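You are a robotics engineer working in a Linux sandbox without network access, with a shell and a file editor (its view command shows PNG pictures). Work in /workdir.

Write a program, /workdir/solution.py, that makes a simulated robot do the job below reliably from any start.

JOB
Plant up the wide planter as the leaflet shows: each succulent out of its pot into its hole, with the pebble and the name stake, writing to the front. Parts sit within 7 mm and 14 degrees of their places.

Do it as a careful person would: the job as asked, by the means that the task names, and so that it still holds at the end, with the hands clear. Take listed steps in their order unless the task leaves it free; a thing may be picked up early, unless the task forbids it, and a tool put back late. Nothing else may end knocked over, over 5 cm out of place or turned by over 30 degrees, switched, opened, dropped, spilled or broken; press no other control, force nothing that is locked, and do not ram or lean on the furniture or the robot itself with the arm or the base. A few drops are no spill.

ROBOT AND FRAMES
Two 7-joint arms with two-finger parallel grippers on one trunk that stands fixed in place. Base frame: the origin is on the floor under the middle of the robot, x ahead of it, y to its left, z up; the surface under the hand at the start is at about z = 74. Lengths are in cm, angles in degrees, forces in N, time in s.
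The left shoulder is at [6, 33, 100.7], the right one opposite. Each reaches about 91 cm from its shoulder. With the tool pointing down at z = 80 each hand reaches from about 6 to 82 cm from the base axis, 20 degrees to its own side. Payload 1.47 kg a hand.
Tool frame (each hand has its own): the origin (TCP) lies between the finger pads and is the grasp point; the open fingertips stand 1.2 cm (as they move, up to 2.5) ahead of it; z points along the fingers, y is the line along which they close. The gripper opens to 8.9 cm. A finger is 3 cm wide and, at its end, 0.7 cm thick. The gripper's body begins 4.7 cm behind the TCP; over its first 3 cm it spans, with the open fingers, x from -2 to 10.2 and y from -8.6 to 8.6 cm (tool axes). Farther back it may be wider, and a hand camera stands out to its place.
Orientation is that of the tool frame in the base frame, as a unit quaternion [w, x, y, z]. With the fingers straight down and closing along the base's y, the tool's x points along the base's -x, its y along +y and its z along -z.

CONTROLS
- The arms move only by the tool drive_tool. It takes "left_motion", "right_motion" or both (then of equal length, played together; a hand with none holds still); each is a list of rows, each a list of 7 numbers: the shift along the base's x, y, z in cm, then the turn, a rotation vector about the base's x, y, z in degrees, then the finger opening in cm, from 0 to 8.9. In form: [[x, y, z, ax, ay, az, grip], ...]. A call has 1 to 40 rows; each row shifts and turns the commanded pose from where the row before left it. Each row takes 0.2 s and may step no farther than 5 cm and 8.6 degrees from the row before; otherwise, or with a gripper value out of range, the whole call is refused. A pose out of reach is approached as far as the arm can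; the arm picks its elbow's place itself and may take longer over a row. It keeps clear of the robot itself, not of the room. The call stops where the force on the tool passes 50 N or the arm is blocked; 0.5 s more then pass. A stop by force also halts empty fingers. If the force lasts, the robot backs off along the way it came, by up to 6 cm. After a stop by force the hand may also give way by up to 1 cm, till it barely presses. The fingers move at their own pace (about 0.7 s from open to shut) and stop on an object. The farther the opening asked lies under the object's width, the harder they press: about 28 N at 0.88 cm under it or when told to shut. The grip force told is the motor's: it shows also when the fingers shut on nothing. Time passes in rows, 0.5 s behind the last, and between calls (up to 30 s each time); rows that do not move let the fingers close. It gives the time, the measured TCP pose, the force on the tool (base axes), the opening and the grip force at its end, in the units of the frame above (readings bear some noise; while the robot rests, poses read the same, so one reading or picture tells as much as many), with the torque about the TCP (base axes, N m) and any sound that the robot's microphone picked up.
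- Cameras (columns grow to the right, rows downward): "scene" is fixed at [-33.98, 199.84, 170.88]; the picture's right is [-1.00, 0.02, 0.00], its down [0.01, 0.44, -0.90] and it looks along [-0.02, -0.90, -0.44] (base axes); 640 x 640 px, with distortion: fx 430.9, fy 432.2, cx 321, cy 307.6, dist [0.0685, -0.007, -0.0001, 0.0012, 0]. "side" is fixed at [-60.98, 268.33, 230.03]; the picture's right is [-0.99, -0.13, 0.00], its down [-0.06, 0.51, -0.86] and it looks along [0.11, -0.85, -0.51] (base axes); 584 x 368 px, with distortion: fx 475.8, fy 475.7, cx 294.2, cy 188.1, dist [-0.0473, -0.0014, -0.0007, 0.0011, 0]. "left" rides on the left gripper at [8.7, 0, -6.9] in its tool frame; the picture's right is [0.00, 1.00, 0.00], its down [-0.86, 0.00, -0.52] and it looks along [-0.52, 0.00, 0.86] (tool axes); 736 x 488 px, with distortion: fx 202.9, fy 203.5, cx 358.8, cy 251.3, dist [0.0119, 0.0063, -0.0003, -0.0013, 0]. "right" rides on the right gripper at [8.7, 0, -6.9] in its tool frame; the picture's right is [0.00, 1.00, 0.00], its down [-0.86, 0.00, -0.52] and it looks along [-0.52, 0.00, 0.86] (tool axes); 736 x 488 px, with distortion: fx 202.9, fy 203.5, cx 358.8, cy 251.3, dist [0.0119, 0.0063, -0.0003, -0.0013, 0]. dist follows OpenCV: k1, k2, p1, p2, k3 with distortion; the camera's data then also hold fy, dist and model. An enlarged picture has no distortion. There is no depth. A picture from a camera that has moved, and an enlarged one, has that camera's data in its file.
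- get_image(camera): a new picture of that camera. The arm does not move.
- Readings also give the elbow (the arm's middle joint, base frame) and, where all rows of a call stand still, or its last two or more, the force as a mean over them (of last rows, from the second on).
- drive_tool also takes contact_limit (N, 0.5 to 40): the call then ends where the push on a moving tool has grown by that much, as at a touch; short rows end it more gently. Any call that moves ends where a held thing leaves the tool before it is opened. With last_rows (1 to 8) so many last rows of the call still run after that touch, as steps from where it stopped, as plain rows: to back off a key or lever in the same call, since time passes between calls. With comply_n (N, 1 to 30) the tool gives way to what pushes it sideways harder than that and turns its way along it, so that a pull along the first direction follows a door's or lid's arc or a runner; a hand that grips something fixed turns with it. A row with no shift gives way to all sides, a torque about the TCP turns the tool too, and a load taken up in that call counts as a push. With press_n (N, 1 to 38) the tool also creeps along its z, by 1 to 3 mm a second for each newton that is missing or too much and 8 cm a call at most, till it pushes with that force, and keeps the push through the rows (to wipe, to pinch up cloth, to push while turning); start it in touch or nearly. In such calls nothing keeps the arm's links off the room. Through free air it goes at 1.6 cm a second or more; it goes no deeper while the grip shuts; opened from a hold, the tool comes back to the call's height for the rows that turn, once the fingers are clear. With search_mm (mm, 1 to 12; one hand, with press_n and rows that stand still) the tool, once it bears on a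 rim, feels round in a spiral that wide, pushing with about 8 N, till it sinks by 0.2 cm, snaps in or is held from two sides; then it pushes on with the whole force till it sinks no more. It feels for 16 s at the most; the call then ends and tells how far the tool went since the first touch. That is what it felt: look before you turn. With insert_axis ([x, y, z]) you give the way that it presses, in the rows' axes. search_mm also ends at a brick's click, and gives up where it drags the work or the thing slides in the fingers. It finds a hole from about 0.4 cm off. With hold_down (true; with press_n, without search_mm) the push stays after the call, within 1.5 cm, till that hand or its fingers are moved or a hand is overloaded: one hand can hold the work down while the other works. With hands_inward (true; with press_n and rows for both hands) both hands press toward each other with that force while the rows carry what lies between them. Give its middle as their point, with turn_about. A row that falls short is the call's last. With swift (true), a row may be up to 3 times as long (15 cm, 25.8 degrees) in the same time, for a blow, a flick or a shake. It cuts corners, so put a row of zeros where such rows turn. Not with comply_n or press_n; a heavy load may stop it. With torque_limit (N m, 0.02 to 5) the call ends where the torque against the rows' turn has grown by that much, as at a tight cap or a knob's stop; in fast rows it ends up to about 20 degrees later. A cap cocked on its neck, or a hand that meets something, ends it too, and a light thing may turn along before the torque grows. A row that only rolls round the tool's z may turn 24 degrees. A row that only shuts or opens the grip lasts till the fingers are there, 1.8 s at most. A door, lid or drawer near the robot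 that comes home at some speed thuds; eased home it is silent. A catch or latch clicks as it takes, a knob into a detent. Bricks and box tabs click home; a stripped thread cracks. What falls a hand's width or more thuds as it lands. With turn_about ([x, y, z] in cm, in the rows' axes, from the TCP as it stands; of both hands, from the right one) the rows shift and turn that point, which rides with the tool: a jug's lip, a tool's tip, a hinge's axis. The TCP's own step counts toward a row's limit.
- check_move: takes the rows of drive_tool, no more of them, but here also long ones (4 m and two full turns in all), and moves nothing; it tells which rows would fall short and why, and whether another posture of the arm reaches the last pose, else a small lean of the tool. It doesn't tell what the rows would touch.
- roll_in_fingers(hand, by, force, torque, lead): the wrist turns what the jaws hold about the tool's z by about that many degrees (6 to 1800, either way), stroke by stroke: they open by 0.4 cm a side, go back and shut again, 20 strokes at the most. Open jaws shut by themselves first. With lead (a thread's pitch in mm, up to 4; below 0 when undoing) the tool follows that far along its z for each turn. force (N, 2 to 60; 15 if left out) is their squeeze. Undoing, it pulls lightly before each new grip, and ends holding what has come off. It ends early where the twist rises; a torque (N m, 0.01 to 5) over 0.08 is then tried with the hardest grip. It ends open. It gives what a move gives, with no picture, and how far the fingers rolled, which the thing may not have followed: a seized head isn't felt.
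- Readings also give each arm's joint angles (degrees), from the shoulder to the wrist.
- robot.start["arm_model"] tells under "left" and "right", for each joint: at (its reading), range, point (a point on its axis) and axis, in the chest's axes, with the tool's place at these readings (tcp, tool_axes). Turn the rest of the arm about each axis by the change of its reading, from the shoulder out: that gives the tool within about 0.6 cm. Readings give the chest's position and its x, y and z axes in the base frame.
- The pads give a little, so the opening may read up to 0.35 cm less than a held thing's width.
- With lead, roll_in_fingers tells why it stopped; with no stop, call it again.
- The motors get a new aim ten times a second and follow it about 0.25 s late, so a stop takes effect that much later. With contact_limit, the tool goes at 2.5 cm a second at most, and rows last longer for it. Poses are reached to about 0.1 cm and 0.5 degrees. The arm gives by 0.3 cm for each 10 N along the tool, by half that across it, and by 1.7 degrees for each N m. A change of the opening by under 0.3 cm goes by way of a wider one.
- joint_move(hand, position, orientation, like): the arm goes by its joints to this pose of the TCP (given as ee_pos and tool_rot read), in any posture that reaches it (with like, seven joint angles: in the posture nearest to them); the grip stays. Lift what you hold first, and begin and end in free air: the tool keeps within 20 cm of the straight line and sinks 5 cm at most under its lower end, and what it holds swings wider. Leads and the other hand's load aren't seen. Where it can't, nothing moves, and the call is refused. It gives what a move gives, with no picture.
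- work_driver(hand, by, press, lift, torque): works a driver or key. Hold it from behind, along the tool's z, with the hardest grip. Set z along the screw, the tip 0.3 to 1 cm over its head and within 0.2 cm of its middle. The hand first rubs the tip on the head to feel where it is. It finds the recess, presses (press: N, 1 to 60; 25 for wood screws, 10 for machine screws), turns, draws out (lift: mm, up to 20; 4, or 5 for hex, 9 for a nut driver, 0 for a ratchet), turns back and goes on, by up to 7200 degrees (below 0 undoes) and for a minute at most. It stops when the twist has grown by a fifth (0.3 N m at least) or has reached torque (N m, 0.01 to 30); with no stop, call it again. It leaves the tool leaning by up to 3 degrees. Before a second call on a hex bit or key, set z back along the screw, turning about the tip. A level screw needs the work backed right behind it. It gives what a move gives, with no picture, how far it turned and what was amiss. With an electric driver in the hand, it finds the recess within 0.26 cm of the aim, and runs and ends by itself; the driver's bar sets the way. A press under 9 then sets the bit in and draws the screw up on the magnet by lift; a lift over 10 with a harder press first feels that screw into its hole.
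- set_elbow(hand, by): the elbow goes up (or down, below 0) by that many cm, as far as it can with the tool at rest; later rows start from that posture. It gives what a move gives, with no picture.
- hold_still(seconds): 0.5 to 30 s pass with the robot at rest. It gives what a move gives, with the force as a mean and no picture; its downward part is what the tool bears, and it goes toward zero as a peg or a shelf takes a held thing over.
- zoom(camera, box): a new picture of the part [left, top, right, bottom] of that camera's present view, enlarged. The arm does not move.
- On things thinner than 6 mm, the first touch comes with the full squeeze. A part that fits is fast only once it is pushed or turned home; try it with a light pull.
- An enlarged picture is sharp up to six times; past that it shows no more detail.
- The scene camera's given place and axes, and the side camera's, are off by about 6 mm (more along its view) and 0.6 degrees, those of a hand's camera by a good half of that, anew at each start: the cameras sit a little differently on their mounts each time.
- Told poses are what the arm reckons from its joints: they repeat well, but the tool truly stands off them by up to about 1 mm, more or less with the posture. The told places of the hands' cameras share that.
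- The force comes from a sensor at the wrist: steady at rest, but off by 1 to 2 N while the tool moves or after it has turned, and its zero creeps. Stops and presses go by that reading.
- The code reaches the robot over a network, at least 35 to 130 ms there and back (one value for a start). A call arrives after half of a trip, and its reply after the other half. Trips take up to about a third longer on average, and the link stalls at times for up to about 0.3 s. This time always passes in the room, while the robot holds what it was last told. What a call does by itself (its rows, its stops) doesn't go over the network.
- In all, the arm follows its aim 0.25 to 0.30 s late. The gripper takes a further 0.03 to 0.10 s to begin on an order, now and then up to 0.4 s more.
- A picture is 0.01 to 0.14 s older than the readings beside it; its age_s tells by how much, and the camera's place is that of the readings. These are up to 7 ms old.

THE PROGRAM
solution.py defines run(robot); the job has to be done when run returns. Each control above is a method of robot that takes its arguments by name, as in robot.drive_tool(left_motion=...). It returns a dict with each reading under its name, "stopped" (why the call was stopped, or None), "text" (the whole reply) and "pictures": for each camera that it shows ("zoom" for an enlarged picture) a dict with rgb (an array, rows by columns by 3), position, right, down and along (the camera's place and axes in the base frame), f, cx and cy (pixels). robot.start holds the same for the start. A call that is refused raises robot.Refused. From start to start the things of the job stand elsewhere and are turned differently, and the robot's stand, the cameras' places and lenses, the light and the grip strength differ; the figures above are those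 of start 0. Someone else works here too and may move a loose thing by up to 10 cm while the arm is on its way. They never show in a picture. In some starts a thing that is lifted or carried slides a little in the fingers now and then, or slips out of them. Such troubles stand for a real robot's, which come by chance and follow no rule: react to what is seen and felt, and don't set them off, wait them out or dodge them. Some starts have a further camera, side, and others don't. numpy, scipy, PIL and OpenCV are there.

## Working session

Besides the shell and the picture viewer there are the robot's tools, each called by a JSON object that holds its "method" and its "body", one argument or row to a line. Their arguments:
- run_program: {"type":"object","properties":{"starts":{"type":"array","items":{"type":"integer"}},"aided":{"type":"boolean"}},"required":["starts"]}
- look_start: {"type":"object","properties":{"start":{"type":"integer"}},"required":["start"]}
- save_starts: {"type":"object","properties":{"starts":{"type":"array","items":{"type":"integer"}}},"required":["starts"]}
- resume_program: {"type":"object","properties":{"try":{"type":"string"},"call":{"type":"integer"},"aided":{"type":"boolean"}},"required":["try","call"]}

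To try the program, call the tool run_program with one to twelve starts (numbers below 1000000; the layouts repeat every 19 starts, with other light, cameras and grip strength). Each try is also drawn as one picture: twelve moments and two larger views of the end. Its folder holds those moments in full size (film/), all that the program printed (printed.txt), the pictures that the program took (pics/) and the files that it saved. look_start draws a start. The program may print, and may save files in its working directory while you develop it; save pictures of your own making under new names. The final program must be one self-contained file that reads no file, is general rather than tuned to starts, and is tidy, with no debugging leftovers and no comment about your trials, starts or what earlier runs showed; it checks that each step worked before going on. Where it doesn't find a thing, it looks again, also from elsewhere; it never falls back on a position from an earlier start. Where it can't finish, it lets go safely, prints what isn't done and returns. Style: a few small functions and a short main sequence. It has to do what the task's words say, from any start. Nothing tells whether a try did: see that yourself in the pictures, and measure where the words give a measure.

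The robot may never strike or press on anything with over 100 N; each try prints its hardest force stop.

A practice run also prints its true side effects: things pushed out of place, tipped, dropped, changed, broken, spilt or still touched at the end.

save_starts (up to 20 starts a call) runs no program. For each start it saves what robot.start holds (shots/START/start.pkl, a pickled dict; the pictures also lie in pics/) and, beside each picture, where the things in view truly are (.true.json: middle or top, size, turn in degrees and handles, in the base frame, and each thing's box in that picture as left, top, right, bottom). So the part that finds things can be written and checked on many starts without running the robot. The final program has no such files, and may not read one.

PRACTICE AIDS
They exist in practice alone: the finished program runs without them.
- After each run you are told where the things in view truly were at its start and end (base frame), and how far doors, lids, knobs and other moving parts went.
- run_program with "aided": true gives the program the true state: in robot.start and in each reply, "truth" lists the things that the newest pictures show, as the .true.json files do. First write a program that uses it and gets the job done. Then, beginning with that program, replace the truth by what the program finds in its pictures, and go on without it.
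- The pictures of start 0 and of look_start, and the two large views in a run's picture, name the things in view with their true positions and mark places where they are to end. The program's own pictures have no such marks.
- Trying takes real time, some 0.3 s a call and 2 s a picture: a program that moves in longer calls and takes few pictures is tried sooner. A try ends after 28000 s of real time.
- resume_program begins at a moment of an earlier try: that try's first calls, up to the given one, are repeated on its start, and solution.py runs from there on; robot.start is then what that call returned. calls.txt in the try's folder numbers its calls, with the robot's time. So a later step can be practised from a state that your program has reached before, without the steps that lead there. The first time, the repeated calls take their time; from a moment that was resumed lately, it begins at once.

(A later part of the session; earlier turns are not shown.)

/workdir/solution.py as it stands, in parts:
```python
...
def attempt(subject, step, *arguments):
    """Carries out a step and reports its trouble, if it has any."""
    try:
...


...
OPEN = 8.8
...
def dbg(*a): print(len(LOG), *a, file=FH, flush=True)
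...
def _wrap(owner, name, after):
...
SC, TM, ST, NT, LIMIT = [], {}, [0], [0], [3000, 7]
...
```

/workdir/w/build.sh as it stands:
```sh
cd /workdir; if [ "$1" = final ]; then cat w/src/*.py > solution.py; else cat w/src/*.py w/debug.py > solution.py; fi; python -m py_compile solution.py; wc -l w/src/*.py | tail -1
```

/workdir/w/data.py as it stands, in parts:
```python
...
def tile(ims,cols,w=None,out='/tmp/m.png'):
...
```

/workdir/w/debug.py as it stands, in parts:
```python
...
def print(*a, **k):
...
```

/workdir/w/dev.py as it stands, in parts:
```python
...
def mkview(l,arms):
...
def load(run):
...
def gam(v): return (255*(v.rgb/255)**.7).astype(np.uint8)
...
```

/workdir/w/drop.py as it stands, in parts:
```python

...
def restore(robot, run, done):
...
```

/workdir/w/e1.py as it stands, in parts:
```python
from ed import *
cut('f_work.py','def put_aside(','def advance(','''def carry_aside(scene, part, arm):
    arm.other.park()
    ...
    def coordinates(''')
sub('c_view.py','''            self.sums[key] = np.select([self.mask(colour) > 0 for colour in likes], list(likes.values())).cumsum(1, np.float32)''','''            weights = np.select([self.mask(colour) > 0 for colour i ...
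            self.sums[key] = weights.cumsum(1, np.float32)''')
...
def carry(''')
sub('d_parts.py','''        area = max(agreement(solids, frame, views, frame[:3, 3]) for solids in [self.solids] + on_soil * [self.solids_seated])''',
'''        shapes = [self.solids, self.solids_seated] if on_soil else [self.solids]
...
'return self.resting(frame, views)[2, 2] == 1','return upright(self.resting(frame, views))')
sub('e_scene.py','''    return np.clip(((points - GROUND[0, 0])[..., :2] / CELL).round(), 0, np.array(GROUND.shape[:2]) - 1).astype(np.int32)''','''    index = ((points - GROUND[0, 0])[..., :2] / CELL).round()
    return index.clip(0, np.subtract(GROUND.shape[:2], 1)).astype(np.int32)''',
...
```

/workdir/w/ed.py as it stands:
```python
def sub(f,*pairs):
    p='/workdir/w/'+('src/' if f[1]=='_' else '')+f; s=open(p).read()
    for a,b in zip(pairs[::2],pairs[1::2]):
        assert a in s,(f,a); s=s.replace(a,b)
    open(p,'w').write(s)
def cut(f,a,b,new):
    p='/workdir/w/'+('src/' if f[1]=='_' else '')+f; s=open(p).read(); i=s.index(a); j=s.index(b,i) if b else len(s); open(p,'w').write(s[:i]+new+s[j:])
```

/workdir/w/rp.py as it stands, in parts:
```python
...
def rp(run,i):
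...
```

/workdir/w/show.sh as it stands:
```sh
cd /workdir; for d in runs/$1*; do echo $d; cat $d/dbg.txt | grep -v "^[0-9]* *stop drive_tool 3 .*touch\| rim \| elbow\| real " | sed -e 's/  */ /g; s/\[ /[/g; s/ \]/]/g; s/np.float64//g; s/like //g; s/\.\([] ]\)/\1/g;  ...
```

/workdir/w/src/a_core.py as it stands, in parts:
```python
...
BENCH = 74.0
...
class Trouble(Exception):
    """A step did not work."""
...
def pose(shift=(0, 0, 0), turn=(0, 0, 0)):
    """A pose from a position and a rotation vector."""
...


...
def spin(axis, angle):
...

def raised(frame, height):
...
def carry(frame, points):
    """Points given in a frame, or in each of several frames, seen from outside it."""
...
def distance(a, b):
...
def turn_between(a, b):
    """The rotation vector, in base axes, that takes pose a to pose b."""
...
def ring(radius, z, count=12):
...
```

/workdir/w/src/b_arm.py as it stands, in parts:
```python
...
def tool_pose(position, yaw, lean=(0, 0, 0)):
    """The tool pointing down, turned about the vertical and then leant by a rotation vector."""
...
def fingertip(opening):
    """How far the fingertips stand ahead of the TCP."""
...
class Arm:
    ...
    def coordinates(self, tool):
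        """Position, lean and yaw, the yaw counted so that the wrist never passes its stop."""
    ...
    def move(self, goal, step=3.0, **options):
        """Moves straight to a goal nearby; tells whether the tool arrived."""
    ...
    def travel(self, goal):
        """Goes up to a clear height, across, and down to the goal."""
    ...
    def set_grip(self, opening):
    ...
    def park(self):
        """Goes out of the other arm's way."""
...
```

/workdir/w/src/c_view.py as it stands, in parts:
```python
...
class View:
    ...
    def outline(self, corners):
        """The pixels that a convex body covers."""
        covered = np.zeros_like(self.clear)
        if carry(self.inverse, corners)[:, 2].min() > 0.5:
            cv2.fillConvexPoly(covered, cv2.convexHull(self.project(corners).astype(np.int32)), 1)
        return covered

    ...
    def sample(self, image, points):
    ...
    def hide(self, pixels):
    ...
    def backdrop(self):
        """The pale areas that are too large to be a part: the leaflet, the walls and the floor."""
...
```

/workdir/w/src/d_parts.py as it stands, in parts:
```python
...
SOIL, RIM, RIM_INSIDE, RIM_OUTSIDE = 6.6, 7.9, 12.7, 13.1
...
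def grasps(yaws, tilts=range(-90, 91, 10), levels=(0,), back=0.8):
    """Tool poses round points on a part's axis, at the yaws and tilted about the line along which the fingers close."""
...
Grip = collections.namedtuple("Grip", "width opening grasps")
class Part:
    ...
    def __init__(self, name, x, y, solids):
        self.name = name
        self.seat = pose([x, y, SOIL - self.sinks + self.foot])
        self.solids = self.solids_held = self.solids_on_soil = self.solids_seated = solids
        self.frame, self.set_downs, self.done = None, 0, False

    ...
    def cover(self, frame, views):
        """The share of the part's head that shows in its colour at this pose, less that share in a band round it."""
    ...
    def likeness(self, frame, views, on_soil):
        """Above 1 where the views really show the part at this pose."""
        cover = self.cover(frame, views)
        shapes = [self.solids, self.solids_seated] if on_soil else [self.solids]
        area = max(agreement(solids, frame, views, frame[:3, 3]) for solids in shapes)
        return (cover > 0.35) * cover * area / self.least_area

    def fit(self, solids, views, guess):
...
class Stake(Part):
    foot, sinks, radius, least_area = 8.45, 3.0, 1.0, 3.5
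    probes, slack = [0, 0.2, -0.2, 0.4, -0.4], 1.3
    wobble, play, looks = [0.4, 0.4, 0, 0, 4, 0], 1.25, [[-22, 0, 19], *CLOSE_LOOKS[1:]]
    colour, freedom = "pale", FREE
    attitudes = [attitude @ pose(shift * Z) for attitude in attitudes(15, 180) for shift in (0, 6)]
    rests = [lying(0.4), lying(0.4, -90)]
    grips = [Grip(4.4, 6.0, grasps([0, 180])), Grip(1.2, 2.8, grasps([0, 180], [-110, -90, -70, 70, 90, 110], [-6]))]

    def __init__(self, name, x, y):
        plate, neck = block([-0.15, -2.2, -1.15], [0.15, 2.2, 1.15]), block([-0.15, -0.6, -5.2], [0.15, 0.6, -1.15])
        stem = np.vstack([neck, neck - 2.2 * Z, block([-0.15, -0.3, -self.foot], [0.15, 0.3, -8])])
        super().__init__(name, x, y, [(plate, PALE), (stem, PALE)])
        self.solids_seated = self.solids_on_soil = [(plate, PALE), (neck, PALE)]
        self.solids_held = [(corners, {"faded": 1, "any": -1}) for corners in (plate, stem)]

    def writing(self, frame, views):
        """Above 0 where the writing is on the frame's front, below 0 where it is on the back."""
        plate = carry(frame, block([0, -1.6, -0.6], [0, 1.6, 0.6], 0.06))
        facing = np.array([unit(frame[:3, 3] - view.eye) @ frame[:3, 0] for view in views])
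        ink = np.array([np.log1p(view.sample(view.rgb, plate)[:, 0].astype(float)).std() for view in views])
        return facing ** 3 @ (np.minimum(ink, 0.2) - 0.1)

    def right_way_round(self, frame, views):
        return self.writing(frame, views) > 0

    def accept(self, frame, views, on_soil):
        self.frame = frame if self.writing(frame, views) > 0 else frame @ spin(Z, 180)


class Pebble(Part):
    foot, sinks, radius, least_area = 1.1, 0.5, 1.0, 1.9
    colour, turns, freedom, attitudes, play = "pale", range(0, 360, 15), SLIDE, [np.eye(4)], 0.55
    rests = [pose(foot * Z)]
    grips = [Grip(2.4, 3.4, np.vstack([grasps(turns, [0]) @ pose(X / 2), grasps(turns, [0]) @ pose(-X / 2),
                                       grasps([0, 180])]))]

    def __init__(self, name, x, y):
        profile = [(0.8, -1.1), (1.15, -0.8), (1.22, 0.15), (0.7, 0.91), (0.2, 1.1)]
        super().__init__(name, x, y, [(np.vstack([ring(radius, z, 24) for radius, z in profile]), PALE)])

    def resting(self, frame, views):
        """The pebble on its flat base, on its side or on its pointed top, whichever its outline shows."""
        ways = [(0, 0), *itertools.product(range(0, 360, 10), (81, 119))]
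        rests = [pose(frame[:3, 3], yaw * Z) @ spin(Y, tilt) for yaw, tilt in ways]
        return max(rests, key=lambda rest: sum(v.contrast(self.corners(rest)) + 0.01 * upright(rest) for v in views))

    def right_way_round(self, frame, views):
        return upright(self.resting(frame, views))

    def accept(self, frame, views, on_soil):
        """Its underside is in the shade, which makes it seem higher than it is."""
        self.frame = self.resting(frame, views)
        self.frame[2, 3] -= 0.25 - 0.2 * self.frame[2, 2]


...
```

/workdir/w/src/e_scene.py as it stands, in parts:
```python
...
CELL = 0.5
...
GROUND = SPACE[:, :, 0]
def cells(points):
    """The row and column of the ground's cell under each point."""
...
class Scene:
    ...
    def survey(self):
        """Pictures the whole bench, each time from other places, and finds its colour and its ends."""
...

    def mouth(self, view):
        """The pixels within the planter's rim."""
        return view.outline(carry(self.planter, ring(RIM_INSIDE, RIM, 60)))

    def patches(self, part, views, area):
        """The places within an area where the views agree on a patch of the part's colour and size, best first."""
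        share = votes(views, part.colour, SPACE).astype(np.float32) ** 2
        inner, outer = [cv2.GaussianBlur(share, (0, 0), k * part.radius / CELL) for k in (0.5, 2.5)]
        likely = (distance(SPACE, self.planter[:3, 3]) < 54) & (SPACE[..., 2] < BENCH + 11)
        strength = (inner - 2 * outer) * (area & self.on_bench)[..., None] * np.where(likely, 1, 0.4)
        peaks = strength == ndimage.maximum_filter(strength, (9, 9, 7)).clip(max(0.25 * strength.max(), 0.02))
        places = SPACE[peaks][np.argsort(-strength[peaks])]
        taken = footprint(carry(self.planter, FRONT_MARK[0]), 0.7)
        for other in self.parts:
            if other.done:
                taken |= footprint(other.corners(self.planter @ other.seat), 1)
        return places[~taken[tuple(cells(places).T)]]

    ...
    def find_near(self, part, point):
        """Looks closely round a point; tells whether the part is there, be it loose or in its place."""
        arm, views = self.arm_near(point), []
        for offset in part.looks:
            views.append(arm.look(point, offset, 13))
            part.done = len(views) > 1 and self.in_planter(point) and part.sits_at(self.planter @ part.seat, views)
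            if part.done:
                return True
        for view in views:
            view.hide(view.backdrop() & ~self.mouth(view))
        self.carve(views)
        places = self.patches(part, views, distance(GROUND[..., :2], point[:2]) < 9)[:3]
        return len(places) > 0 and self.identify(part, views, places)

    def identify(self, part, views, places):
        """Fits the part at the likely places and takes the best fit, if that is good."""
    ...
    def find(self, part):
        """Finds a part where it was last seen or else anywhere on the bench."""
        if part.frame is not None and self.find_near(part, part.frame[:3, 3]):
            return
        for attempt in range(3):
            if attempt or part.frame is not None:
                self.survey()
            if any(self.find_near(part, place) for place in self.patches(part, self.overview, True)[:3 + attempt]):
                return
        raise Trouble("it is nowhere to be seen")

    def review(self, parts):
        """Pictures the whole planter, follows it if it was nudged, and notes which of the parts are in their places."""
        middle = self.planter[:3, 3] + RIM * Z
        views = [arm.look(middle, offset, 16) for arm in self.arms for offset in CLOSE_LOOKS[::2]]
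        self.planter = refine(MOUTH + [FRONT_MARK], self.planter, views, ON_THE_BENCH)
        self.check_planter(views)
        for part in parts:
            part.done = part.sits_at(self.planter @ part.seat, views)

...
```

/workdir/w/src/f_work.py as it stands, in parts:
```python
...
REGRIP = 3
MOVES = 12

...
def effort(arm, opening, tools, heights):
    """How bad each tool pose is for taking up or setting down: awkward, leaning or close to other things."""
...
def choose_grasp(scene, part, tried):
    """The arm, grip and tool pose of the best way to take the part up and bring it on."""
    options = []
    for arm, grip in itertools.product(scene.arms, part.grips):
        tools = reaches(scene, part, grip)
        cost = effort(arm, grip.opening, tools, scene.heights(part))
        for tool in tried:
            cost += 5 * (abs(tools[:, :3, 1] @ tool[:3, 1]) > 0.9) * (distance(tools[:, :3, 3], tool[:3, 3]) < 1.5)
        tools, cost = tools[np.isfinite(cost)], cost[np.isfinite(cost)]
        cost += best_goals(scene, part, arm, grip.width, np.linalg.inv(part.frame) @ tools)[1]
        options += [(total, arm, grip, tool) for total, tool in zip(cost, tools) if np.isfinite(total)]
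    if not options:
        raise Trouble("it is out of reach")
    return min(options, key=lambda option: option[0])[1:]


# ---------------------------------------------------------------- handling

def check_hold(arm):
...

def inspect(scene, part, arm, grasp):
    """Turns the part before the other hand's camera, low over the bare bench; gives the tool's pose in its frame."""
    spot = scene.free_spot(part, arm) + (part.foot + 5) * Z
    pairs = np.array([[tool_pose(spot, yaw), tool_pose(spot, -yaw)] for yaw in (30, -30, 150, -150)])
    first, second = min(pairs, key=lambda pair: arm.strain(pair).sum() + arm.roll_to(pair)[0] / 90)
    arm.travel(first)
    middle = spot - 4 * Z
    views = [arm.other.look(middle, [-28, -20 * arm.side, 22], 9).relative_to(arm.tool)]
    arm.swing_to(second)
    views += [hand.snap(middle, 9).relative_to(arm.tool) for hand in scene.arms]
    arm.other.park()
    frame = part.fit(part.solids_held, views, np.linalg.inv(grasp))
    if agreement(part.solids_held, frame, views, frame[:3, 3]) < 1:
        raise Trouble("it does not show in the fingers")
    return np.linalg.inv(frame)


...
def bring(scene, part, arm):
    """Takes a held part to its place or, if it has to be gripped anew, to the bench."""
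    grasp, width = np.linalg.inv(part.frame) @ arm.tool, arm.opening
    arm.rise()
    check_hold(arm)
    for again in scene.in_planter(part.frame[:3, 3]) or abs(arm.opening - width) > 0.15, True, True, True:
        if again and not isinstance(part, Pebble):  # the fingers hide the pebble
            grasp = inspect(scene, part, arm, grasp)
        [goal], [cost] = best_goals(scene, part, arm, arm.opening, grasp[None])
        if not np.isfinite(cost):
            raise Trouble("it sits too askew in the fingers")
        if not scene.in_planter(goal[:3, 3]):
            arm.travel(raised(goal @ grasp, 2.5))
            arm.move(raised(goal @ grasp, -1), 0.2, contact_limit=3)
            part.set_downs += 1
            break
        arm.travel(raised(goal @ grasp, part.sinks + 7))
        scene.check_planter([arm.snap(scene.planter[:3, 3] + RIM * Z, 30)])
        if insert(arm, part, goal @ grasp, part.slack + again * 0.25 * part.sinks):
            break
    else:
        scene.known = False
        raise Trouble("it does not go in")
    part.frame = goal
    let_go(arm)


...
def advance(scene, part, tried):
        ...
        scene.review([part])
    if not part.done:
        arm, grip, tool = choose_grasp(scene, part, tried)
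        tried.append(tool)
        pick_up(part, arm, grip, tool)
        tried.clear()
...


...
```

View /tmp/m.png

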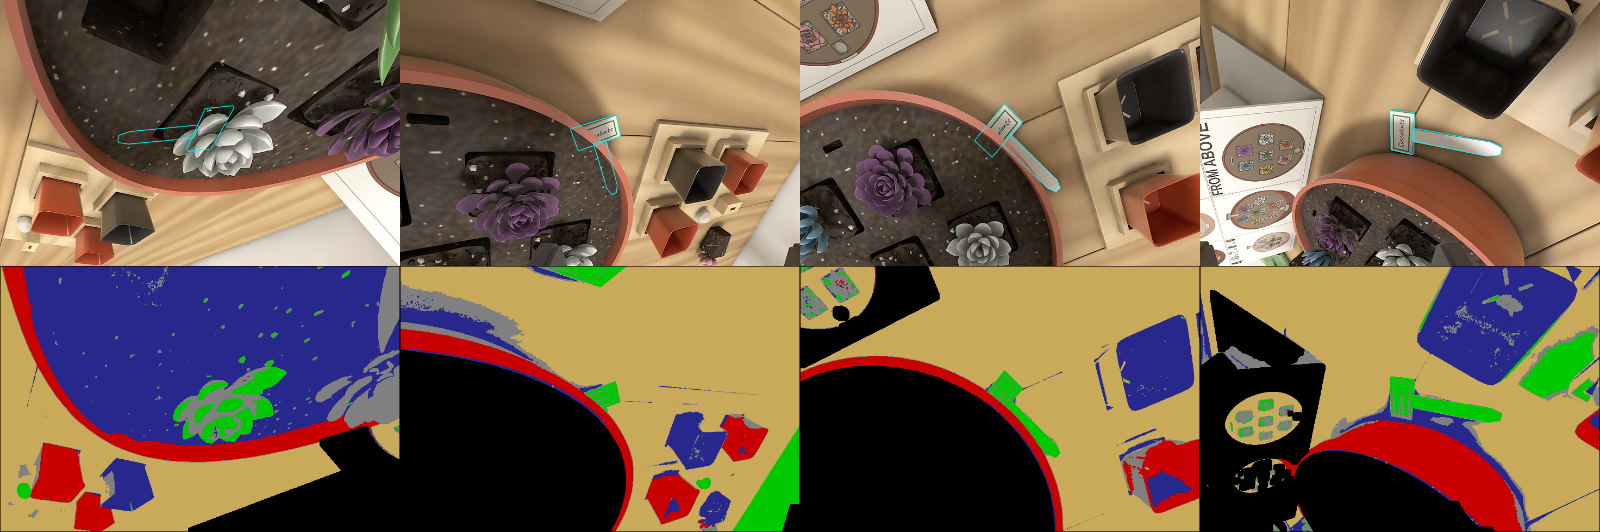

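```bash
cd /workdir/w; python - <<'E'
from ed import *
sub('e_scene.py','''    def mouth(self, view):
        """The pixels within the planter's rim."""
        return view.outline(carry(self.planter, ring(RIM_INSIDE, RIM, 60)))
''','''    def mouth(self, view):
        """The pixels on and within the planter's rim."""
        rim = carry(self.planter, ring(RIM_OUTSIDE, RIM, 60))
        return view.outline(rim[carry(view.inverse, rim)[:, 2] > 1])
''','''        strength = (inner - 2 * outer) * (area & self.on_bench)[..., None] * np.where(likely, 1, 0.4)
''','''        leaflet_stand = (GROUND[..., 0] > self.arms[0].back) & (abs(GROUND[..., 1] - self.planter[1, 3]) < 24)
        strength = (inner - 2 * outer) * (area & self.on_bench & ~leaflet_stand)[..., None] * np.where(likely, 1, 0.4)
''')
sub('c_view.py','''        if carry(self.inverse, corners)[:, 2].min() > 0.5:''','''        if len(corners) > 2 and carry(self.inverse, corners)[:, 2].min() > 0.5:''')
sub('d_parts.py','''        return (cover > 0.35) * cover * area / self.least_area
''','''        in_sight = np.mean([view.sample(view.clear, self.corners(frame)) for view in views])
        return (cover > 0.35) * cover * area / max(in_sight, 0.5) / self.least_area
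''','''    grips = [Grip(4.4, 6.0, grasps([0, 180])), Grip(1.2, 2.8, grasps([0, 180], [-110, -90, -70, 70, 90, 110], [-6]))]
''','''    grips = [Grip(4.4, 6.0, grasps([0, 180])), Grip(1.2, 2.8, grasps([0, 180], [-110, -90, -70, 70, 90, 110], [-6])),
             Grip(2.3, 3.8, np.vstack([spin(X, side) @ grasps([0, 180], [-90, 90], [2.5]) for side in (90, -90)]))]
''','''np.vstack([grasps(turns, [0]) @ pose(X / 2), grasps(turns, [0]) @ pose(-X / 2),
                                       grasps([0, 180])]))]''','''np.vstack([grasps(turns, [0]) @ pose(X / 2), grasps(turns, [0]) @ pose(-X / 2),
                                       grasps(turns, [-15]), grasps([0, 180])]))]''')
sub('f_work.py','''def inspect(scene, part, arm, grasp):''','''def drag_out(scene, part):
    """Draws a lying part from a tight place into the open, with the shut fingertips on top of it."""
    heights, corners = scene.heights(part), part.corners(part.frame)
    room = np.tanh(ndimage.distance_transform_edt((heights < corners[:, 2].min() + 1.5) & scene.on_bench) * CELL / 2)
    shift = max(ring(12, 0, 36), key=lambda way: room[tuple(cells(np.linspace(corners, corners + way, 9)).T)].sum())
    body = carry(part.frame, part.solids[-1][0])
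    top = np.r_[body[:, :2].mean(0), body[:, 2].max() + fingertip(0)]
    tools = np.array([tool_pose(top, yaw) @ pose(aside * X) for yaw in range(0, 360, 15) for aside in (0, -1, 1)])
    costs = np.array([sum(effort(arm, 0, pose(k * shift) @ tools, heights) for k in (0, 0.4, 0.8)) for arm in scene.arms])
    if not np.isfinite(costs.min()):
        raise Trouble("it is out of reach")
    arm, tool = scene.arms[costs.min(1).argmin()], tools[costs.min(0).argmin()]
    arm.other.park()
    arm.set_grip(0)
    arm.travel(raised(tool, 2))
    arm.move(raised(tool, -1), 0.2, contact_limit=3)
    arm.move(pose(0.8 * shift) @ arm.tool, 0.5, contact_limit=10)


def inspect(scene, part, arm, grasp):''','''    if not part.done:
        arm, grip, tool = choose_grasp(scene, part, tried)
        tried.append(tool)
''','''    if part.done:
        return
    arm, grip, tool = choose_grasp(scene, part, tried)
    if tried and hemmed_in(scene, part, arm, grip, tool):
        tried.clear()
        drag_out(scene, part)
    else:
        tried.append(tool)
''','''# ---------------------------------------------------------------- handling
''','''def hemmed_in(scene, part, arm, grip, tool):
    """Whether the part lies low between other things that leave no room for this grasp."""
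    return part.frame[2, 3] < BENCH + 4.5 and effort(arm, grip.opening, tool[None], scene.heights(part))[0] > 8


# ---------------------------------------------------------------- handling
''')
E
cat > t1.py <<'E'
from rp import *
run='035_start146'
L,T,arms=load(run)
s,p=rp(run,72)
vs=[mkview(l,s.arms) for l in L[73:77]]
for v in vs: v.hide(v.backdrop() & ~s.mouth(v))
pl=s.patches(p,vs,distance(GROUND[...,:2],p.frame[:2,3])<9)[:3]; print(pl)
F=p.frame
print(s.identify(p,vs,pl), p.likeness(F,vs,False),p.cover(F,vs),F[:3,3],p.frame[:3,3],turn_between(F,p.frame))
ov=[mkview(l,s.arms) for l in L[77:83]]
for v in ov: v.hide(v.backdrop())
print(s.patches(p,ov,True)[:6])
for a in s.arms: a.tool=a.home
a,g,t=choose_grasp(s,p,[]); print(a.name,g.width,a.coordinates(t),effort(a,g.opening,t[None],s.heights(p)))
print(grasps([0],[-15])[0])
E
python t1.py; grep zoom ../runs/035_start146/calls.txt | sed -n '68,73p'
```

```text
[[67.  -4.5 75. ]
 [72.   1.  84. ]
 [60.  -6.5 74. ]]
True 3.054639400858647 0.6303858308260388 [66.66 -3.5  74.16] [66.62 -3.49 74.38] [5.13 1.9  0.63]
[[ 52.5 -24.5  76. ]
 [ 90.5  38.5  78. ]
 [ 79.    2.5  84. ]
 [ 79.5  54.5  77. ]
 [ 60.5  -6.5  74. ]
 [ 79.   19.   81. ]]
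right 2.3 [ 67.72  -5.76  76.77   1.82   0.77  -0.   115.95] [0.49]
[[-0.97  0.    0.26 -0.21]
 [ 0.    1.    0.    0.  ]
 [-0.26  0.   -0.97  0.77]
 [ 0.    0.    0.    1.  ]]
239 472.9 s zoom
248 490.2 s zoom
250 493.0 s zoom
252 494.7 s zoom
254 496.5 s zoom
260 515.1 s zoom
```

```bash
cd /workdir/w; python - <<'E'
from ed import *
sub('d_parts.py','grasps(turns, [-15])','grasps(turns, [-15, 15])','self.frame, self.set_downs, self.done = None, 0, False','self.frame, self.set_downs, self.vain_searches, self.done = None, 0, 0, False')
cut('e_scene.py','''        for attempt in range(3):
            if attempt or''','''    def review(''','''        searched = []
        for _ in range(3):
            if searched or part.frame is not None:
                self.survey()
            places = [place for place in self.patches(part, self.overview, True)
                      if all(distance(place, other) > 5 for places in searched for other in places)]
            searched.append(places[:3])
            if any(self.find_near(part, place) for place in places[:3]):
                return
        part.vain_searches += 1
        raise Trouble("it is nowhere to be seen")

''')
sub('e_scene.py','for places in searched for other in places)]','for other in itertools.chain(*searched))]')
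sub('f_work.py','''            if not part.done:
                attempt(part.name, advance''','''            if not part.done and part.vain_searches < 3:
                attempt(part.name, advance''','MOVES = 12','MOVES = 14')
E
cat >> drop.py <<'E'
def install(scene, part):
    tried = []
    for _ in range(MOVES):
        if not part.done and part.vain_searches < 1:
            attempt(part.name, advance, scene, part, tried)
            attempt(part.name, free_hands, scene, part)
    dbg(T.get(part.name))
E
cat > exp7.py <<'E'

LIMIT[:] = 1100, 3
def _run(robot):
    scene = restore(robot, '035_start146', range(5))
    for a in scene.arms: a.set_grip(OPEN)
    scene.survey(); scene.parts[5].frame = pose([62.4, -10.4, 79])
    install(scene, scene.parts[5])
E
sed -n 240,248p ../runs/035_start146/calls.txt; sh build.sh; cat drop.py exp7.py >> ../solution.py
```

```text
240 475.9 s drive_tool
241 477.9 s drive_tool
242 479.5 s drive_tool
243 482.2 s drive_tool
244 484.7 s joint_move
245 485.8 s drive_tool
246 488.6 s joint_move
247 490.1 s drive_tool
248 490.2 s zoom
 1228 total
```

{"method": "resume_program", "body": {
  "try": "035_start146",
  "call": 247,
  "aided": true
}}

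```text
start 146: the program crashed; ended at 551 s after 34 calls; force stops 0; side effects: bowl label is still touched; picture: runs/039_start146/film.png
truly, at the start (base frame, cm): white ghost plant middle [63.9, 40.8, 79.4], turned -90.0 degrees; coppertone sedum middle [71.0, 35.4, 78.2], turned 165.0 degrees; purple aeonium middle [55.1, 52.1, 76.3], turned 172.0 degrees; dwarf aloe middle [46.9, 35.7, 78.6], turned 129.0 degrees; pink echeveria middle [43.0, -32.5, 76.3], turned 80.0 degrees; blue chalk senecio middle [61.9, -37.1, 78.5], turned -56.0 degrees; golden sedum middle [46.7, -14.0, 78.2], turned 78.0 degrees; name stake middle [55.2, -29.5, 79.7], turned -90.0 degrees; river pebble middle [53.1, -24.5, 76.0], turned 174.0 degrees; golden sedum nursery pot middle [55.0, -14.5, 77.8], turned -90.0 degrees; dwarf aloe nursery pot middle [54.9, 31.7, 77.8], turned -90.0 degrees; pink echeveria nursery pot middle [64.0, -14.5, 77.8], turned -90.0 degrees; wide planter middle [59.5, 8.5, 77.9], turned -90.0 degrees; three-pot board middle [59.5, -21.5, 75.7], turned -90.0 degrees; blue chalk senecio nursery pot middle [64.0, -23.5, 77.8], turned -90.0 degrees; purple aeonium nursery pot middle [54.9, 40.7, 77.8], turned -90.0 degrees
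truly, at the end (base frame, cm): white ghost plant middle [59.5, 1.5, 80.4], turned -88.0 degrees; coppertone sedum middle [71.0, 35.4, 78.2], turned 165.0 degrees; purple aeonium middle [66.2, 5.3, 80.4], turned -90.0 degrees; dwarf aloe middle [59.4, 8.6, 80.8], turned 89.0 degrees; pink echeveria middle [43.0, -32.5, 76.3], turned 80.0 degrees; blue chalk senecio middle [66.1, 12.3, 80.7], turned 92.0 degrees; golden sedum middle [59.3, 15.9, 80.4], turned 1.0 degrees; name stake middle [63.4, -5.0, 74.2], turned -65.0 degrees; pink echeveria nursery pot middle [64.0, -14.5, 77.8], turned -90.0 degrees; golden sedum nursery pot middle [55.0, -14.5, 77.8], turned -90.0 degrees; wide planter middle [59.5, 8.5, 77.9], turned -90.0 degrees; three-pot board middle [59.5, -21.5, 75.7], turned -90.0 degrees; blue chalk senecio nursery pot middle [64.0, -23.5, 77.8], turned -90.0 degrees; planting leaflet middle [85.6, 19.3, 87.3], turned -90.0 degrees; purple aeonium nursery pot middle [54.9, 40.7, 77.8], turned -90.0 degrees; dwarf aloe nursery pot middle [54.9, 31.7, 77.8], turned -90.0 degrees
Traceback (most recent call last):
  File "solution.py", line 1303, in run
    try: _run(P())
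         ~~~~^^^^^
  File "solution.py", line 1341, in _run
    install(scene, scene.parts[5])
    ~~~~~~~^^^^^^^^^^^^^^^^^^^^^^^
  File "solution.py", line 1332, in install
    attempt(part.name, advance, scene, part, tried)
    ~~~~~~~^^^^^^^^^^^^^^^^^^^^^^^^^^^^^^^^^^^^^^^^
  File "solution.py", line 27, in attempt
    step(*arguments)
    ~~~~^^^^^^^^^^^^
  File "solution.py", line 1204, in advance
    bring(scene, part, arm)
    ~~~~~^^^^^^^^^^^^^^^^^^
  File "solution.py", line 1312, in bring
    d = DROP.get(part.name[:4]) and DROP[part.name[:4]].pop(0)
        ^^^^
NameError: name 'DROP' is not defined
```

```bash
cd /workdir/w; sh show.sh 039
```

```text
runs/039_start146
6 survey ends [(78.0), (-52.0)] [array([.99, 1 , 1]), array([.96, 1 , 1.02])]
 3.3 3.3 3.310 writing .2255
10 NAME S [66.7 -3.5 74.2] err [-.03 -.04 .08] tilt 90/90 yaw -96 1.8 goal [36.1 -4.9 76.7 -0 -0 0 300] [11.38] grasp right 2.3 [67.7 -5.7 76.7 -4.2 -1.6 0 115.4] [1.16] cov .63 11 stop drive_tool 3 [67.66, -5.74, 76.61] ): touch  gripped 2.4
```

```bash
cd /workdir/w; cat > exp7.py <<'E'

LIMIT[:] = 1900, 7
DROP = {'copp': [(1, 16)], 'pink': [(4, -15.5)]}
def _run(robot):
    scene = restore(robot, '035_start146', range(5))
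    for a in scene.arms: a.set_grip(OPEN)
    scene.survey(); scene.parts[5].frame = pose([62.4, -10.4, 79])
    for i in 5, 7, 8: install(scene, scene.parts[i])
E
sh build.sh; cat drop.py exp7.py >> ../solution.py
```

```text
 1228 total
```

{"method": "resume_program", "body": {
  "try": "035_start146",
  "call": 247,
  "aided": true
}}

```text
start 146: the program ran to its end; ended at 1049 s after 276 calls; force stops 0; side effects: bowl pot copper tipped; bowl pot copper was pushed out of place; picture: runs/040_start146/film.png
truly, at the start (base frame, cm): white ghost plant middle [63.9, 40.8, 79.4], turned -90.0 degrees; coppertone sedum middle [71.0, 35.4, 78.2], turned 165.0 degrees; purple aeonium middle [55.1, 52.1, 76.3], turned 172.0 degrees; dwarf aloe middle [46.9, 35.7, 78.6], turned 129.0 degrees; pink echeveria middle [43.0, -32.5, 76.3], turned 80.0 degrees; blue chalk senecio middle [61.9, -37.1, 78.5], turned -56.0 degrees; golden sedum middle [46.7, -14.0, 78.2], turned 78.0 degrees; name stake middle [55.2, -29.5, 79.7], turned -90.0 degrees; river pebble middle [53.1, -24.5, 76.0], turned 174.0 degrees; golden sedum nursery pot middle [55.0, -14.5, 77.8], turned -90.0 degrees; dwarf aloe nursery pot middle [54.9, 31.7, 77.8], turned -90.0 degrees; pink echeveria nursery pot middle [64.0, -14.5, 77.8], turned -90.0 degrees; wide planter middle [59.5, 8.5, 77.9], turned -90.0 degrees; three-pot board middle [59.5, -21.5, 75.7], turned -90.0 degrees; blue chalk senecio nursery pot middle [64.0, -23.5, 77.8], turned -90.0 degrees; purple aeonium nursery pot middle [54.9, 40.7, 77.8], turned -90.0 degrees
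truly, at the end (base frame, cm): white ghost plant middle [59.4, 1.6, 80.4], turned -88.0 degrees; coppertone sedum middle [53.0, 4.7, 80.4], turned 179.0 degrees; purple aeonium middle [66.1, 5.4, 80.4], turned -90.0 degrees; dwarf aloe middle [59.2, 8.7, 80.8], turned 89.0 degrees; pink echeveria middle [52.7, 11.9, 80.4], turned 89.0 degrees; blue chalk senecio middle [66.0, 12.4, 80.7], turned 91.0 degrees; golden sedum middle [59.2, 16.0, 80.4], turned 1.0 degrees; name stake middle [70.2, 8.6, 82.4], turned -89.0 degrees; river pebble middle [53.1, -24.5, 76.0], turned 174.0 degrees; dwarf aloe nursery pot middle [54.9, 31.7, 77.8], turned -90.0 degrees; coppertone sedum nursery pot middle [63.9, 32.6, 78.2], turned -89.0 degrees; purple aeonium nursery pot middle [54.9, 40.7, 77.8], turned -90.0 degrees; four-pot board middle [59.4, 36.2, 75.1], turned -90.0 degrees; white ghost plant nursery pot middle [63.8, 40.7, 77.8], turned -90.0 degrees; wide planter middle [59.4, 8.6, 77.9], turned -90.0 degrees; planting leaflet middle [85.6, 19.3, 87.3], turned -90.0 degrees
coppertone sedum: dropped
pink echeveria: dropped
pink echeveria: the right hand was stopped on its way
```

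```bash
cd /workdir/w; sh show.sh 040
```

```text
runs/040_start146
6 survey ends [(78.0), (-52.0)] [array([.99, 1 , 1]), array([.96, 1 , 1.02])]
 3.2 3.2 1.6 3.210 writing .2175
10 NAME S [66.7 -3.5 74.1] err [-.02 -.03 .07] tilt 90/90 yaw -95 1.8 goal [36.1 -4.9 76.7 -0 -0 0 300] [11.38] grasp right 2.3 [67.7 -5.7 76.6 -3.6 -1.4 0 115.5] [1.06] cov .63 11 stop drive_tool 3 [67.77, -5.66, 76.57] d): touch  gripped 2.4 goal [38.2 -3.6 76.7 .2 .3 -0 210.1] [11.31]
 5.7 5.7 5.715 writing -.1345
15 NAME S [36.5 -4.6 74.2] err [.02 -.04 .12] tilt 90/90 yaw -68 1.8 grasp right 4.4 [36.3 -4.1 76.9 -33.5 -21.8 0 302.8] [1.3] cov .84 16 stop drive_tool 3 [36.23, -4.16, 76.59] d): touch  gripped 4.4 goal [67.6 8.7 86.7 .6 -50.1 0 180.8] [5.11] in writing .0289 ok:n [.04 -.01 0] [.98 .92] [77.6, 87.2]
19 {'name': 'name stake', 'centre': [70.2, 8.7, 82.4], 'size': [4.4, .3, 9.6], 'yaw': -89.0, 'tilt': 0, 'foot_top_z': [77.6, 87.2]}
 5.1 .0 5.123 COPPER [70.9 35.7 80.6] err [-.07 .27 -.16] tilt 0/0 yaw -0 1.8 grasp left 4.6 [70.8 35.7 81.4 -5 -8.6 0 329.7] [1.09] cov .56 24 gripped 5.04 gripped .0
25 DROPPED {'name': 'coppertone sedum', 'centre': [71.8, 19.5, 76.0], 'size': [4.4, 5.0, 8.4], 'yaw': -136.0, 'tilt': 86, 'foot_top_z': [73.5, 78.5]}
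25 PRINT coppertone sedum: dropped
 11.7 11.729 COPPER [73.3 21.5 76.5] err [-.34 .23 .35] tilt 86/86 yaw -1 1.8 grasp left 4.6 [73.3 21.7 77.3 -14.8 -5.5 0 41.6] [13.11] cov .65 30 gripped 5.08 goal [36.1 4.7 77.5 12.7 10 -0 238.1] [12.28]
 9.2 9.234 COPPER [36.1 4.7 76.5] err [.15 -.23 .27] tilt 85/86 yaw 1 1.8 grasp right 4.6 [35.7 4.1 77.3 46.6 -29.5 0 244] [3.57] cov .70 35 gripped 4.8 goal [52.1 4.9 83.7 .8 -30.2 0 360.9] [.97]
35 REFUSED joint_move it found no way there; nothing moved insert False [.06 -.08 4.91]
39 held 17.5 [37.1 -7.6 84.2] err [-.07 -.24 -.03] tilt 33/32 yaw 3 slid [-.4 .31 .35] [-2 -3 5] 4.76 goal [51.8 4.4 84 5.8 -32.4 0 364.9] [1.68] in ok:c [-.02 .04 .19] [.69] [76.2, 84.6]
42 {'name': 'coppertone sedum', 'centre': [53.0, 4.7, 80.4], 'size': [4.4, 5.0, 8.4], 'yaw': 179.0, 'tilt': 0, 'foot_top_z': [76.2, 84.6]}
 9.2 9.246 PINK E [40.5 -32 77] err [.1 .04 .21] tilt 79/80 yaw 2 1.8 grasp right 4.6 [40.4 -32.2 77.8 11.9 -12 0 166.3] [2.69] cov .65 47 gripped 5.04 gripped .0
48 DROPPED {'name': 'pink echeveria', 'centre': [68.5, -5.3, 76.4], 'size': [5.0, 5.3, 8.3], 'yaw': 77.0, 'tilt': 85, 'foot_top_z': [73.3, 79.4]}
48 PRINT pink echeveria: dropped
 11.1 11.152 PINK E [70.8 -5.8 76.6] err [-.31 .17 .25] tilt 92/85 yaw -5 1.8 grasp right 4.6 [70.8 -5.8 77.4 5.3 .3 -0 165.8] [1.52] cov .67 53 gripped 4.88 goal [36.4 -4.8 77.2 -11.6 27.6 0 301.1] [18.94]
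53 stop drive_tool 6 [36.35, -4.85, 81.26] ): touch 
53 PRINT pink echeveria: the right hand was stopped on its way
 7.8 7.857 PINK E [36.3 -7.5 76.8] err [-.06 -.25 .02] tilt 81/85 yaw -1 1.8 grasp right 4.6 [35.9 -7.1 77.8 -29.1 -29.4 0 317.9] [1.49] cov .70 58 gripped 4.92 goal [51.9 12.2 83.6 .2 -40 0 180.7] [2.79] insert False [.15 -.04 4.86]
62 held 12.5 [37.8 -7.1 84.4] err [.04 .25 -.08] tilt 41/40 yaw 1 slid [.38 -.37 .06] [0 3 3] 4.92 goal [51.6 11.8 83.7 4.7 -40.3 0 182.6] [4.6] in ok:p [.17 .06 .3] [.83] [76.2, 84.5]
65 {'name': 'pink echeveria', 'centre': [52.7, 11.9, 80.4], 'size': [5.0, 5.3, 8.3], 'yaw': 89.0, 'tilt': 0, 'foot_top_z': [76.2, 84.5]}
```

```bash
cd /workdir/w; cat > t1.py <<'E'
from dev import *
L,T,arms=load('040_start146')
for i in (23,24,25,28,29,30,35,40): print(i,L[i]['T'].get('coppertone sedum nursery pot'))
ims=[cv2.resize(gam(mkview(L[i],arms)),(552,366)) for i in (25,26,27,28,29,35)]
tile(ims,3)
E
python t1.py
```

```text
23 {'name': 'coppertone sedum nursery pot', 'centre': [63.9, 31.7, 77.8], 'size': [5.1, 5.1, 5.8], 'yaw': -90.0, 'tilt': 0, 'foot_top_z': [74.9, 80.7]}
24 {'name': 'coppertone sedum nursery pot', 'centre': [63.9, 32.6, 78.2], 'size': [5.1, 5.1, 5.8], 'yaw': -89.0, 'tilt': 59, 'foot_top_z': [74.4, 81.9]}
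25 {'name': 'coppertone sedum nursery pot', 'centre': [63.9, 32.6, 78.2], 'size': [5.1, 5.1, 5.8], 'yaw': -89.0, 'tilt': 59, 'foot_top_z': [74.4, 81.9]}
28 {'name': 'coppertone sedum nursery pot', 'centre': [63.9, 32.6, 78.2], 'size': [5.1, 5.1, 5.8], 'yaw': -89.0, 'tilt': 59, 'foot_top_z': [74.4, 81.9]}
29 {'name': 'coppertone sedum nursery pot', 'centre': [63.9, 32.6, 78.2], 'size': [5.1, 5.1, 5.8], 'yaw': -89.0, 'tilt': 59, 'foot_top_z': [74.4, 81.9]}
30 {'name': 'coppertone sedum nursery pot', 'centre': [63.9, 32.6, 78.2], 'size': [5.1, 5.1, 5.8], 'yaw': -89.0, 'tilt': 59, 'foot_top_z': [74.4, 81.9]}
35 {'name': 'coppertone sedum nursery pot', 'centre': [63.9, 32.6, 78.2], 'size': [5.1, 5.1, 5.8], 'yaw': -89.0, 'tilt': 59, 'foot_top_z': [74.4, 81.9]}
40 {'name': 'coppertone sedum nursery pot', 'centre': [63.9, 32.6, 78.2], 'size': [5.1, 5.1, 5.8], 'yaw': -89.0, 'tilt': 59, 'foot_top_z': [74.4, 81.9]}
```

View /tmp/m.png

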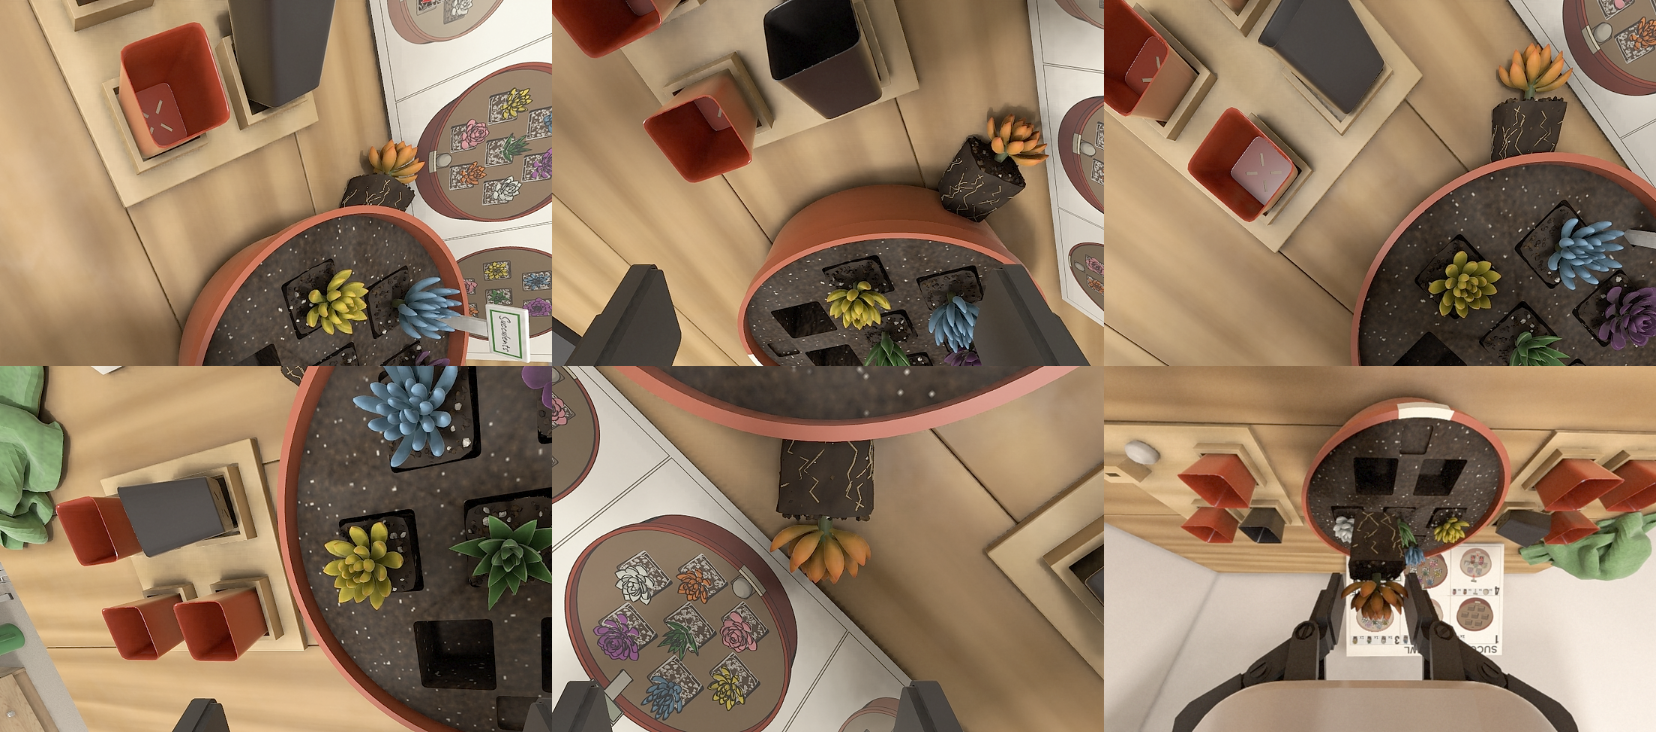

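```bash
cd /workdir/w; python - <<'E'
from ed import *
sub('f_work.py','arm.travel(raised(goal @ grasp, 2.5))','arm.travel(raised(goal @ grasp, 6))')
sub('drop.py',"        if np.isfinite(","        if len(d) > 3: goal[2, 3] = d[3]\n        if np.isfinite(")
E
cat > exp7.py <<'E'

LIMIT[:] = 1500, 5
DROP = {'pink': [(-2.5, -16.5, [0,0,10], 84)], 'rive': [(-3, -14.8, [0,0,0], 85)]}
def _run(robot):
    scene = restore(robot, '035_start146', range(6))
    for a in scene.arms: a.set_grip(OPEN)
    _wrap(None, 'drag_out', lambda r, s, p: dbg('dragged', [a.coordinates(a.tool) for a in s.arms if a.grip == 0]))
    scene.survey()
    for i in 8, 6: install(scene, scene.parts[i])
E
sh build.sh; cat drop.py exp7.py >> ../solution.py; grep zoom ../runs/040_start146/calls.txt | sed -n '86,89p'
```

```text
 1228 total
321 638.1 s zoom
323 640.9 s zoom
328 650.0 s zoom
330 652.7 s zoom
```

{"method": "resume_program", "body": {
  "try": "040_start146",
  "call": 322,
  "aided": true
}}

```text
start 146: the program ran to its end; ended at 1163 s after 266 calls; force stops 0; side effects: none; picture: runs/041_start146/film.png
truly, at the start (base frame, cm): white ghost plant middle [63.9, 40.8, 79.4], turned -90.0 degrees; coppertone sedum middle [71.0, 35.4, 78.2], turned 165.0 degrees; purple aeonium middle [55.1, 52.1, 76.3], turned 172.0 degrees; dwarf aloe middle [46.9, 35.7, 78.6], turned 129.0 degrees; pink echeveria middle [43.0, -32.5, 76.3], turned 80.0 degrees; blue chalk senecio middle [61.9, -37.1, 78.5], turned -56.0 degrees; golden sedum middle [46.7, -14.0, 78.2], turned 78.0 degrees; name stake middle [55.2, -29.5, 79.7], turned -90.0 degrees; river pebble middle [53.1, -24.5, 76.0], turned 174.0 degrees; golden sedum nursery pot middle [55.0, -14.5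, 77.8], turned -90.0 degrees; dwarf aloe nursery pot middle [54.9, 31.7, 77.8], turned -90.0 degrees; pink echeveria nursery pot middle [64.0, -14.5, 77.8], turned -90.0 degrees; wide planter middle [59.5, 8.5, 77.9], turned -90.0 degrees; three-pot board middle [59.5, -21.5, 75.7], turned -90.0 degrees; blue chalk senecio nursery pot middle [64.0, -23.5, 77.8], turned -90.0 degrees; purple aeonium nursery pot middle [54.9, 40.7, 77.8], turned -90.0 degrees
truly, at the end (base frame, cm): white ghost plant middle [59.1, 1.8, 80.4], turned -89.0 degrees; coppertone sedum middle [71.0, 35.4, 78.2], turned 165.0 degrees; purple aeonium middle [65.8, 5.5, 80.4], turned -91.0 degrees; dwarf aloe middle [59.0, 8.9, 80.8], turned 88.0 degrees; pink echeveria middle [52.8, 12.1, 80.4], turned 180.0 degrees; blue chalk senecio middle [65.8, 12.4, 80.7], turned 89.0 degrees; golden sedum middle [59.1, 16.2, 80.4], turned 0.0 degrees; name stake middle [69.6, 8.5, 82.4], turned -91.0 degrees; river pebble middle [48.7, 8.8, 81.2], turned 55.0 degrees; wide planter middle [59.1, 8.8, 77.9], turned -91.0 degrees; dwarf aloe nursery pot middle [54.9, 31.7, 77.8], turned -90.0 degrees; coppertone sedum nursery pot middle [63.9, 31.7, 77.8], turned -90.0 degrees; four-pot board middle [59.4, 36.2, 75.1], turned -90.0 degrees; golden sedum nursery pot middle [55.0, -14.6, 77.8], turned -90.0 degrees; planting leaflet middle [85.6, 19.3, 87.3], turned -90.0 degrees; purple aeonium nursery pot middle [54.9, 40.7, 77.8], turned -90.0 degrees
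pink echeveria: dropped
pink echeveria: the fingers met something
pink echeveria: the fingers met something
pink echeveria: the left hand was stopped on its way
river pebble: dropped
```

```bash
cd /workdir/w; sh show.sh 041
```

```text
runs/041_start146
6 survey ends [(70.0), (-52.0)] [array([.99, 1 , 1]), array([.96, 1 , 1.02])]
 10.4 10.410 PINK E [40.5 -32 77] err [.11 .1 .21] tilt 79/80 yaw -2 1.8 grasp right 4.6 [40.3 -31.8 77.8 -15.7 -17.6 0 355.9] [3.6] cov .73 11 gripped 4.72 gripped .0
12 DROPPED {'name': 'pink echeveria', 'centre': [57.2, -5.7, 76.3], 'size': [5.0, 5.3, 8.3], 'yaw': 88.0, 'tilt': 80, 'foot_top_z': [73.0, 79.5]}
12 PRINT pink echeveria: dropped
 11.1 11.116 PINK E [54.7 -5.4 77.3] err [.14 .12 .95] tilt 88/80 yaw -5 1.8 grasp left 4.6 [54.1 -5.6 78 12.9 -49.9 0 166.6] [27.74] cov .75 17 stop drive_tool 4 [54.13, -5.52, 81.51] : touch 
17 PRINT pink echeveria: the fingers met something
 10.0 10.021 PINK E [54.6 -5.6 77] err [.04 .03 .26] tilt 81/80 yaw 37 1.8 grasp right 4.6 [54.1 -5.8 77.7 15.7 -42.4 0 166.8] [30.46] gripped .0
21 dragged [array([49.25, -9.67, 81.08, .26, -.02, 0 , 224.92])]
 10.5 10.525 PINK E [53.8 -5.8 77.4] err [-.26 -.06 1.17] tilt 90/80 yaw 2 1.8 grasp left 4.6 [53.3 -6 78.3 13.7 -41.4 0 -7.8] [28.14] cov .79 26 stop drive_tool 4 [53.3, -5.91, 82.52] : touch 
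26 PRINT pink echeveria: the fingers met something
 9.8 9.830 PINK E [54.2 -5.7 77.1] err [.11 .03 .3] tilt 80/80 yaw 30 1.8 grasp right 4.6 [53.7 -5.9 77.8 16.2 -41.5 0 165.9] [27.53] gripped .0
30 dragged [array([49.53, -9.89, 80.89, .41, -.08, 0 , 270.16])]
 11.2 11.234 PINK E [45.3 -8.2 77.2] err [.11 .04 .39] tilt 79/80 yaw 37 1.8 grasp left 4.6 [44.9 -8.3 78.2 4.1 -29.4 0 -4.2] [1.1] cov .76 35 gripped 5.04 goal [52 12.3 83.6 -12.4 -48.8 0 165.8] [2.73] insert False [-.02 -.03 4.89]
36 stop drive_tool 6 [37.5, 7.59, 85.8] : the held thing left the tool 
36 PRINT pink echeveria: the left hand was stopped on its way
40 PINK E not at [37.5 7.59 79] 1.8
46 survey ends [(70.5), (-52.0)] [array([.99, 1 , .99]), array([.96, 1 , 1.02])]
 10.3 10.350 PINK E [32.1 19.7 77] err [-.02 -.24 .34] tilt 80/82 yaw 15 1.8 grasp right 4.6 [32 19.9 77.8 -8.3 -5.8 0 140.6] [.21] cov .67 51 gripped 5.28 goal [51.9 12.1 83.3 .8 -70.2 0 360.7] [5.69] in ok:p [.05 .01 .23] [.84] [76.2, 84.5]
54 {'name': 'pink echeveria', 'centre': [53.0, 12.0, 80.4], 'size': [5.0, 5.3, 8.3], 'yaw': -180.0, 'tilt': 0, 'foot_top_z': [76.2, 84.5]}
 2.2 2.258 RIVER [53 -24.6 76.1] err [-.05 .01 .06] tilt 0/0 yaw 6 1.8 grasp right 2.4 [52.9 -24.4 78.1 -10.6 -10.6 0 135] [.36] cov .80 59 gripped 2.4 gripped .0
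60 DROPPED {'name': 'river pebble', 'centre': [51.9, -8.4, 75.1], 'size': [2.4, 2.4, 2.2], 'yaw': -94.0, 'tilt': 0, 'foot_top_z': [74.0, 76.2]}
60 PRINT river pebble: dropped
 1.9 1.964 RIVER [51.9 -8.4 75.1] err [.01 -0 .01] tilt 0/0 yaw 4 1.8 grasp left 2.4 [52 -8.2 77.1 -14.5 3.9 0 75] [.22] cov .74 65 gripped 2.4 goal [48.7 8.3 83.2 10.9 -10.1 0 225.8] [2.95] insert False [-.04 -.02 1.08] goal [48.7 8.3 83.2 10.9 -10.1 0 225.8] [2.95] in ok:r [-.21 .26 .05] [.75] [80.1, 82.3]
69 {'name': 'river pebble', 'centre': [48.7, 8.8, 81.2], 'size': [2.4, 2.4, 2.2], 'yaw': 55.0, 'tilt': 0, 'foot_top_z': [80.1, 82.3]}
```

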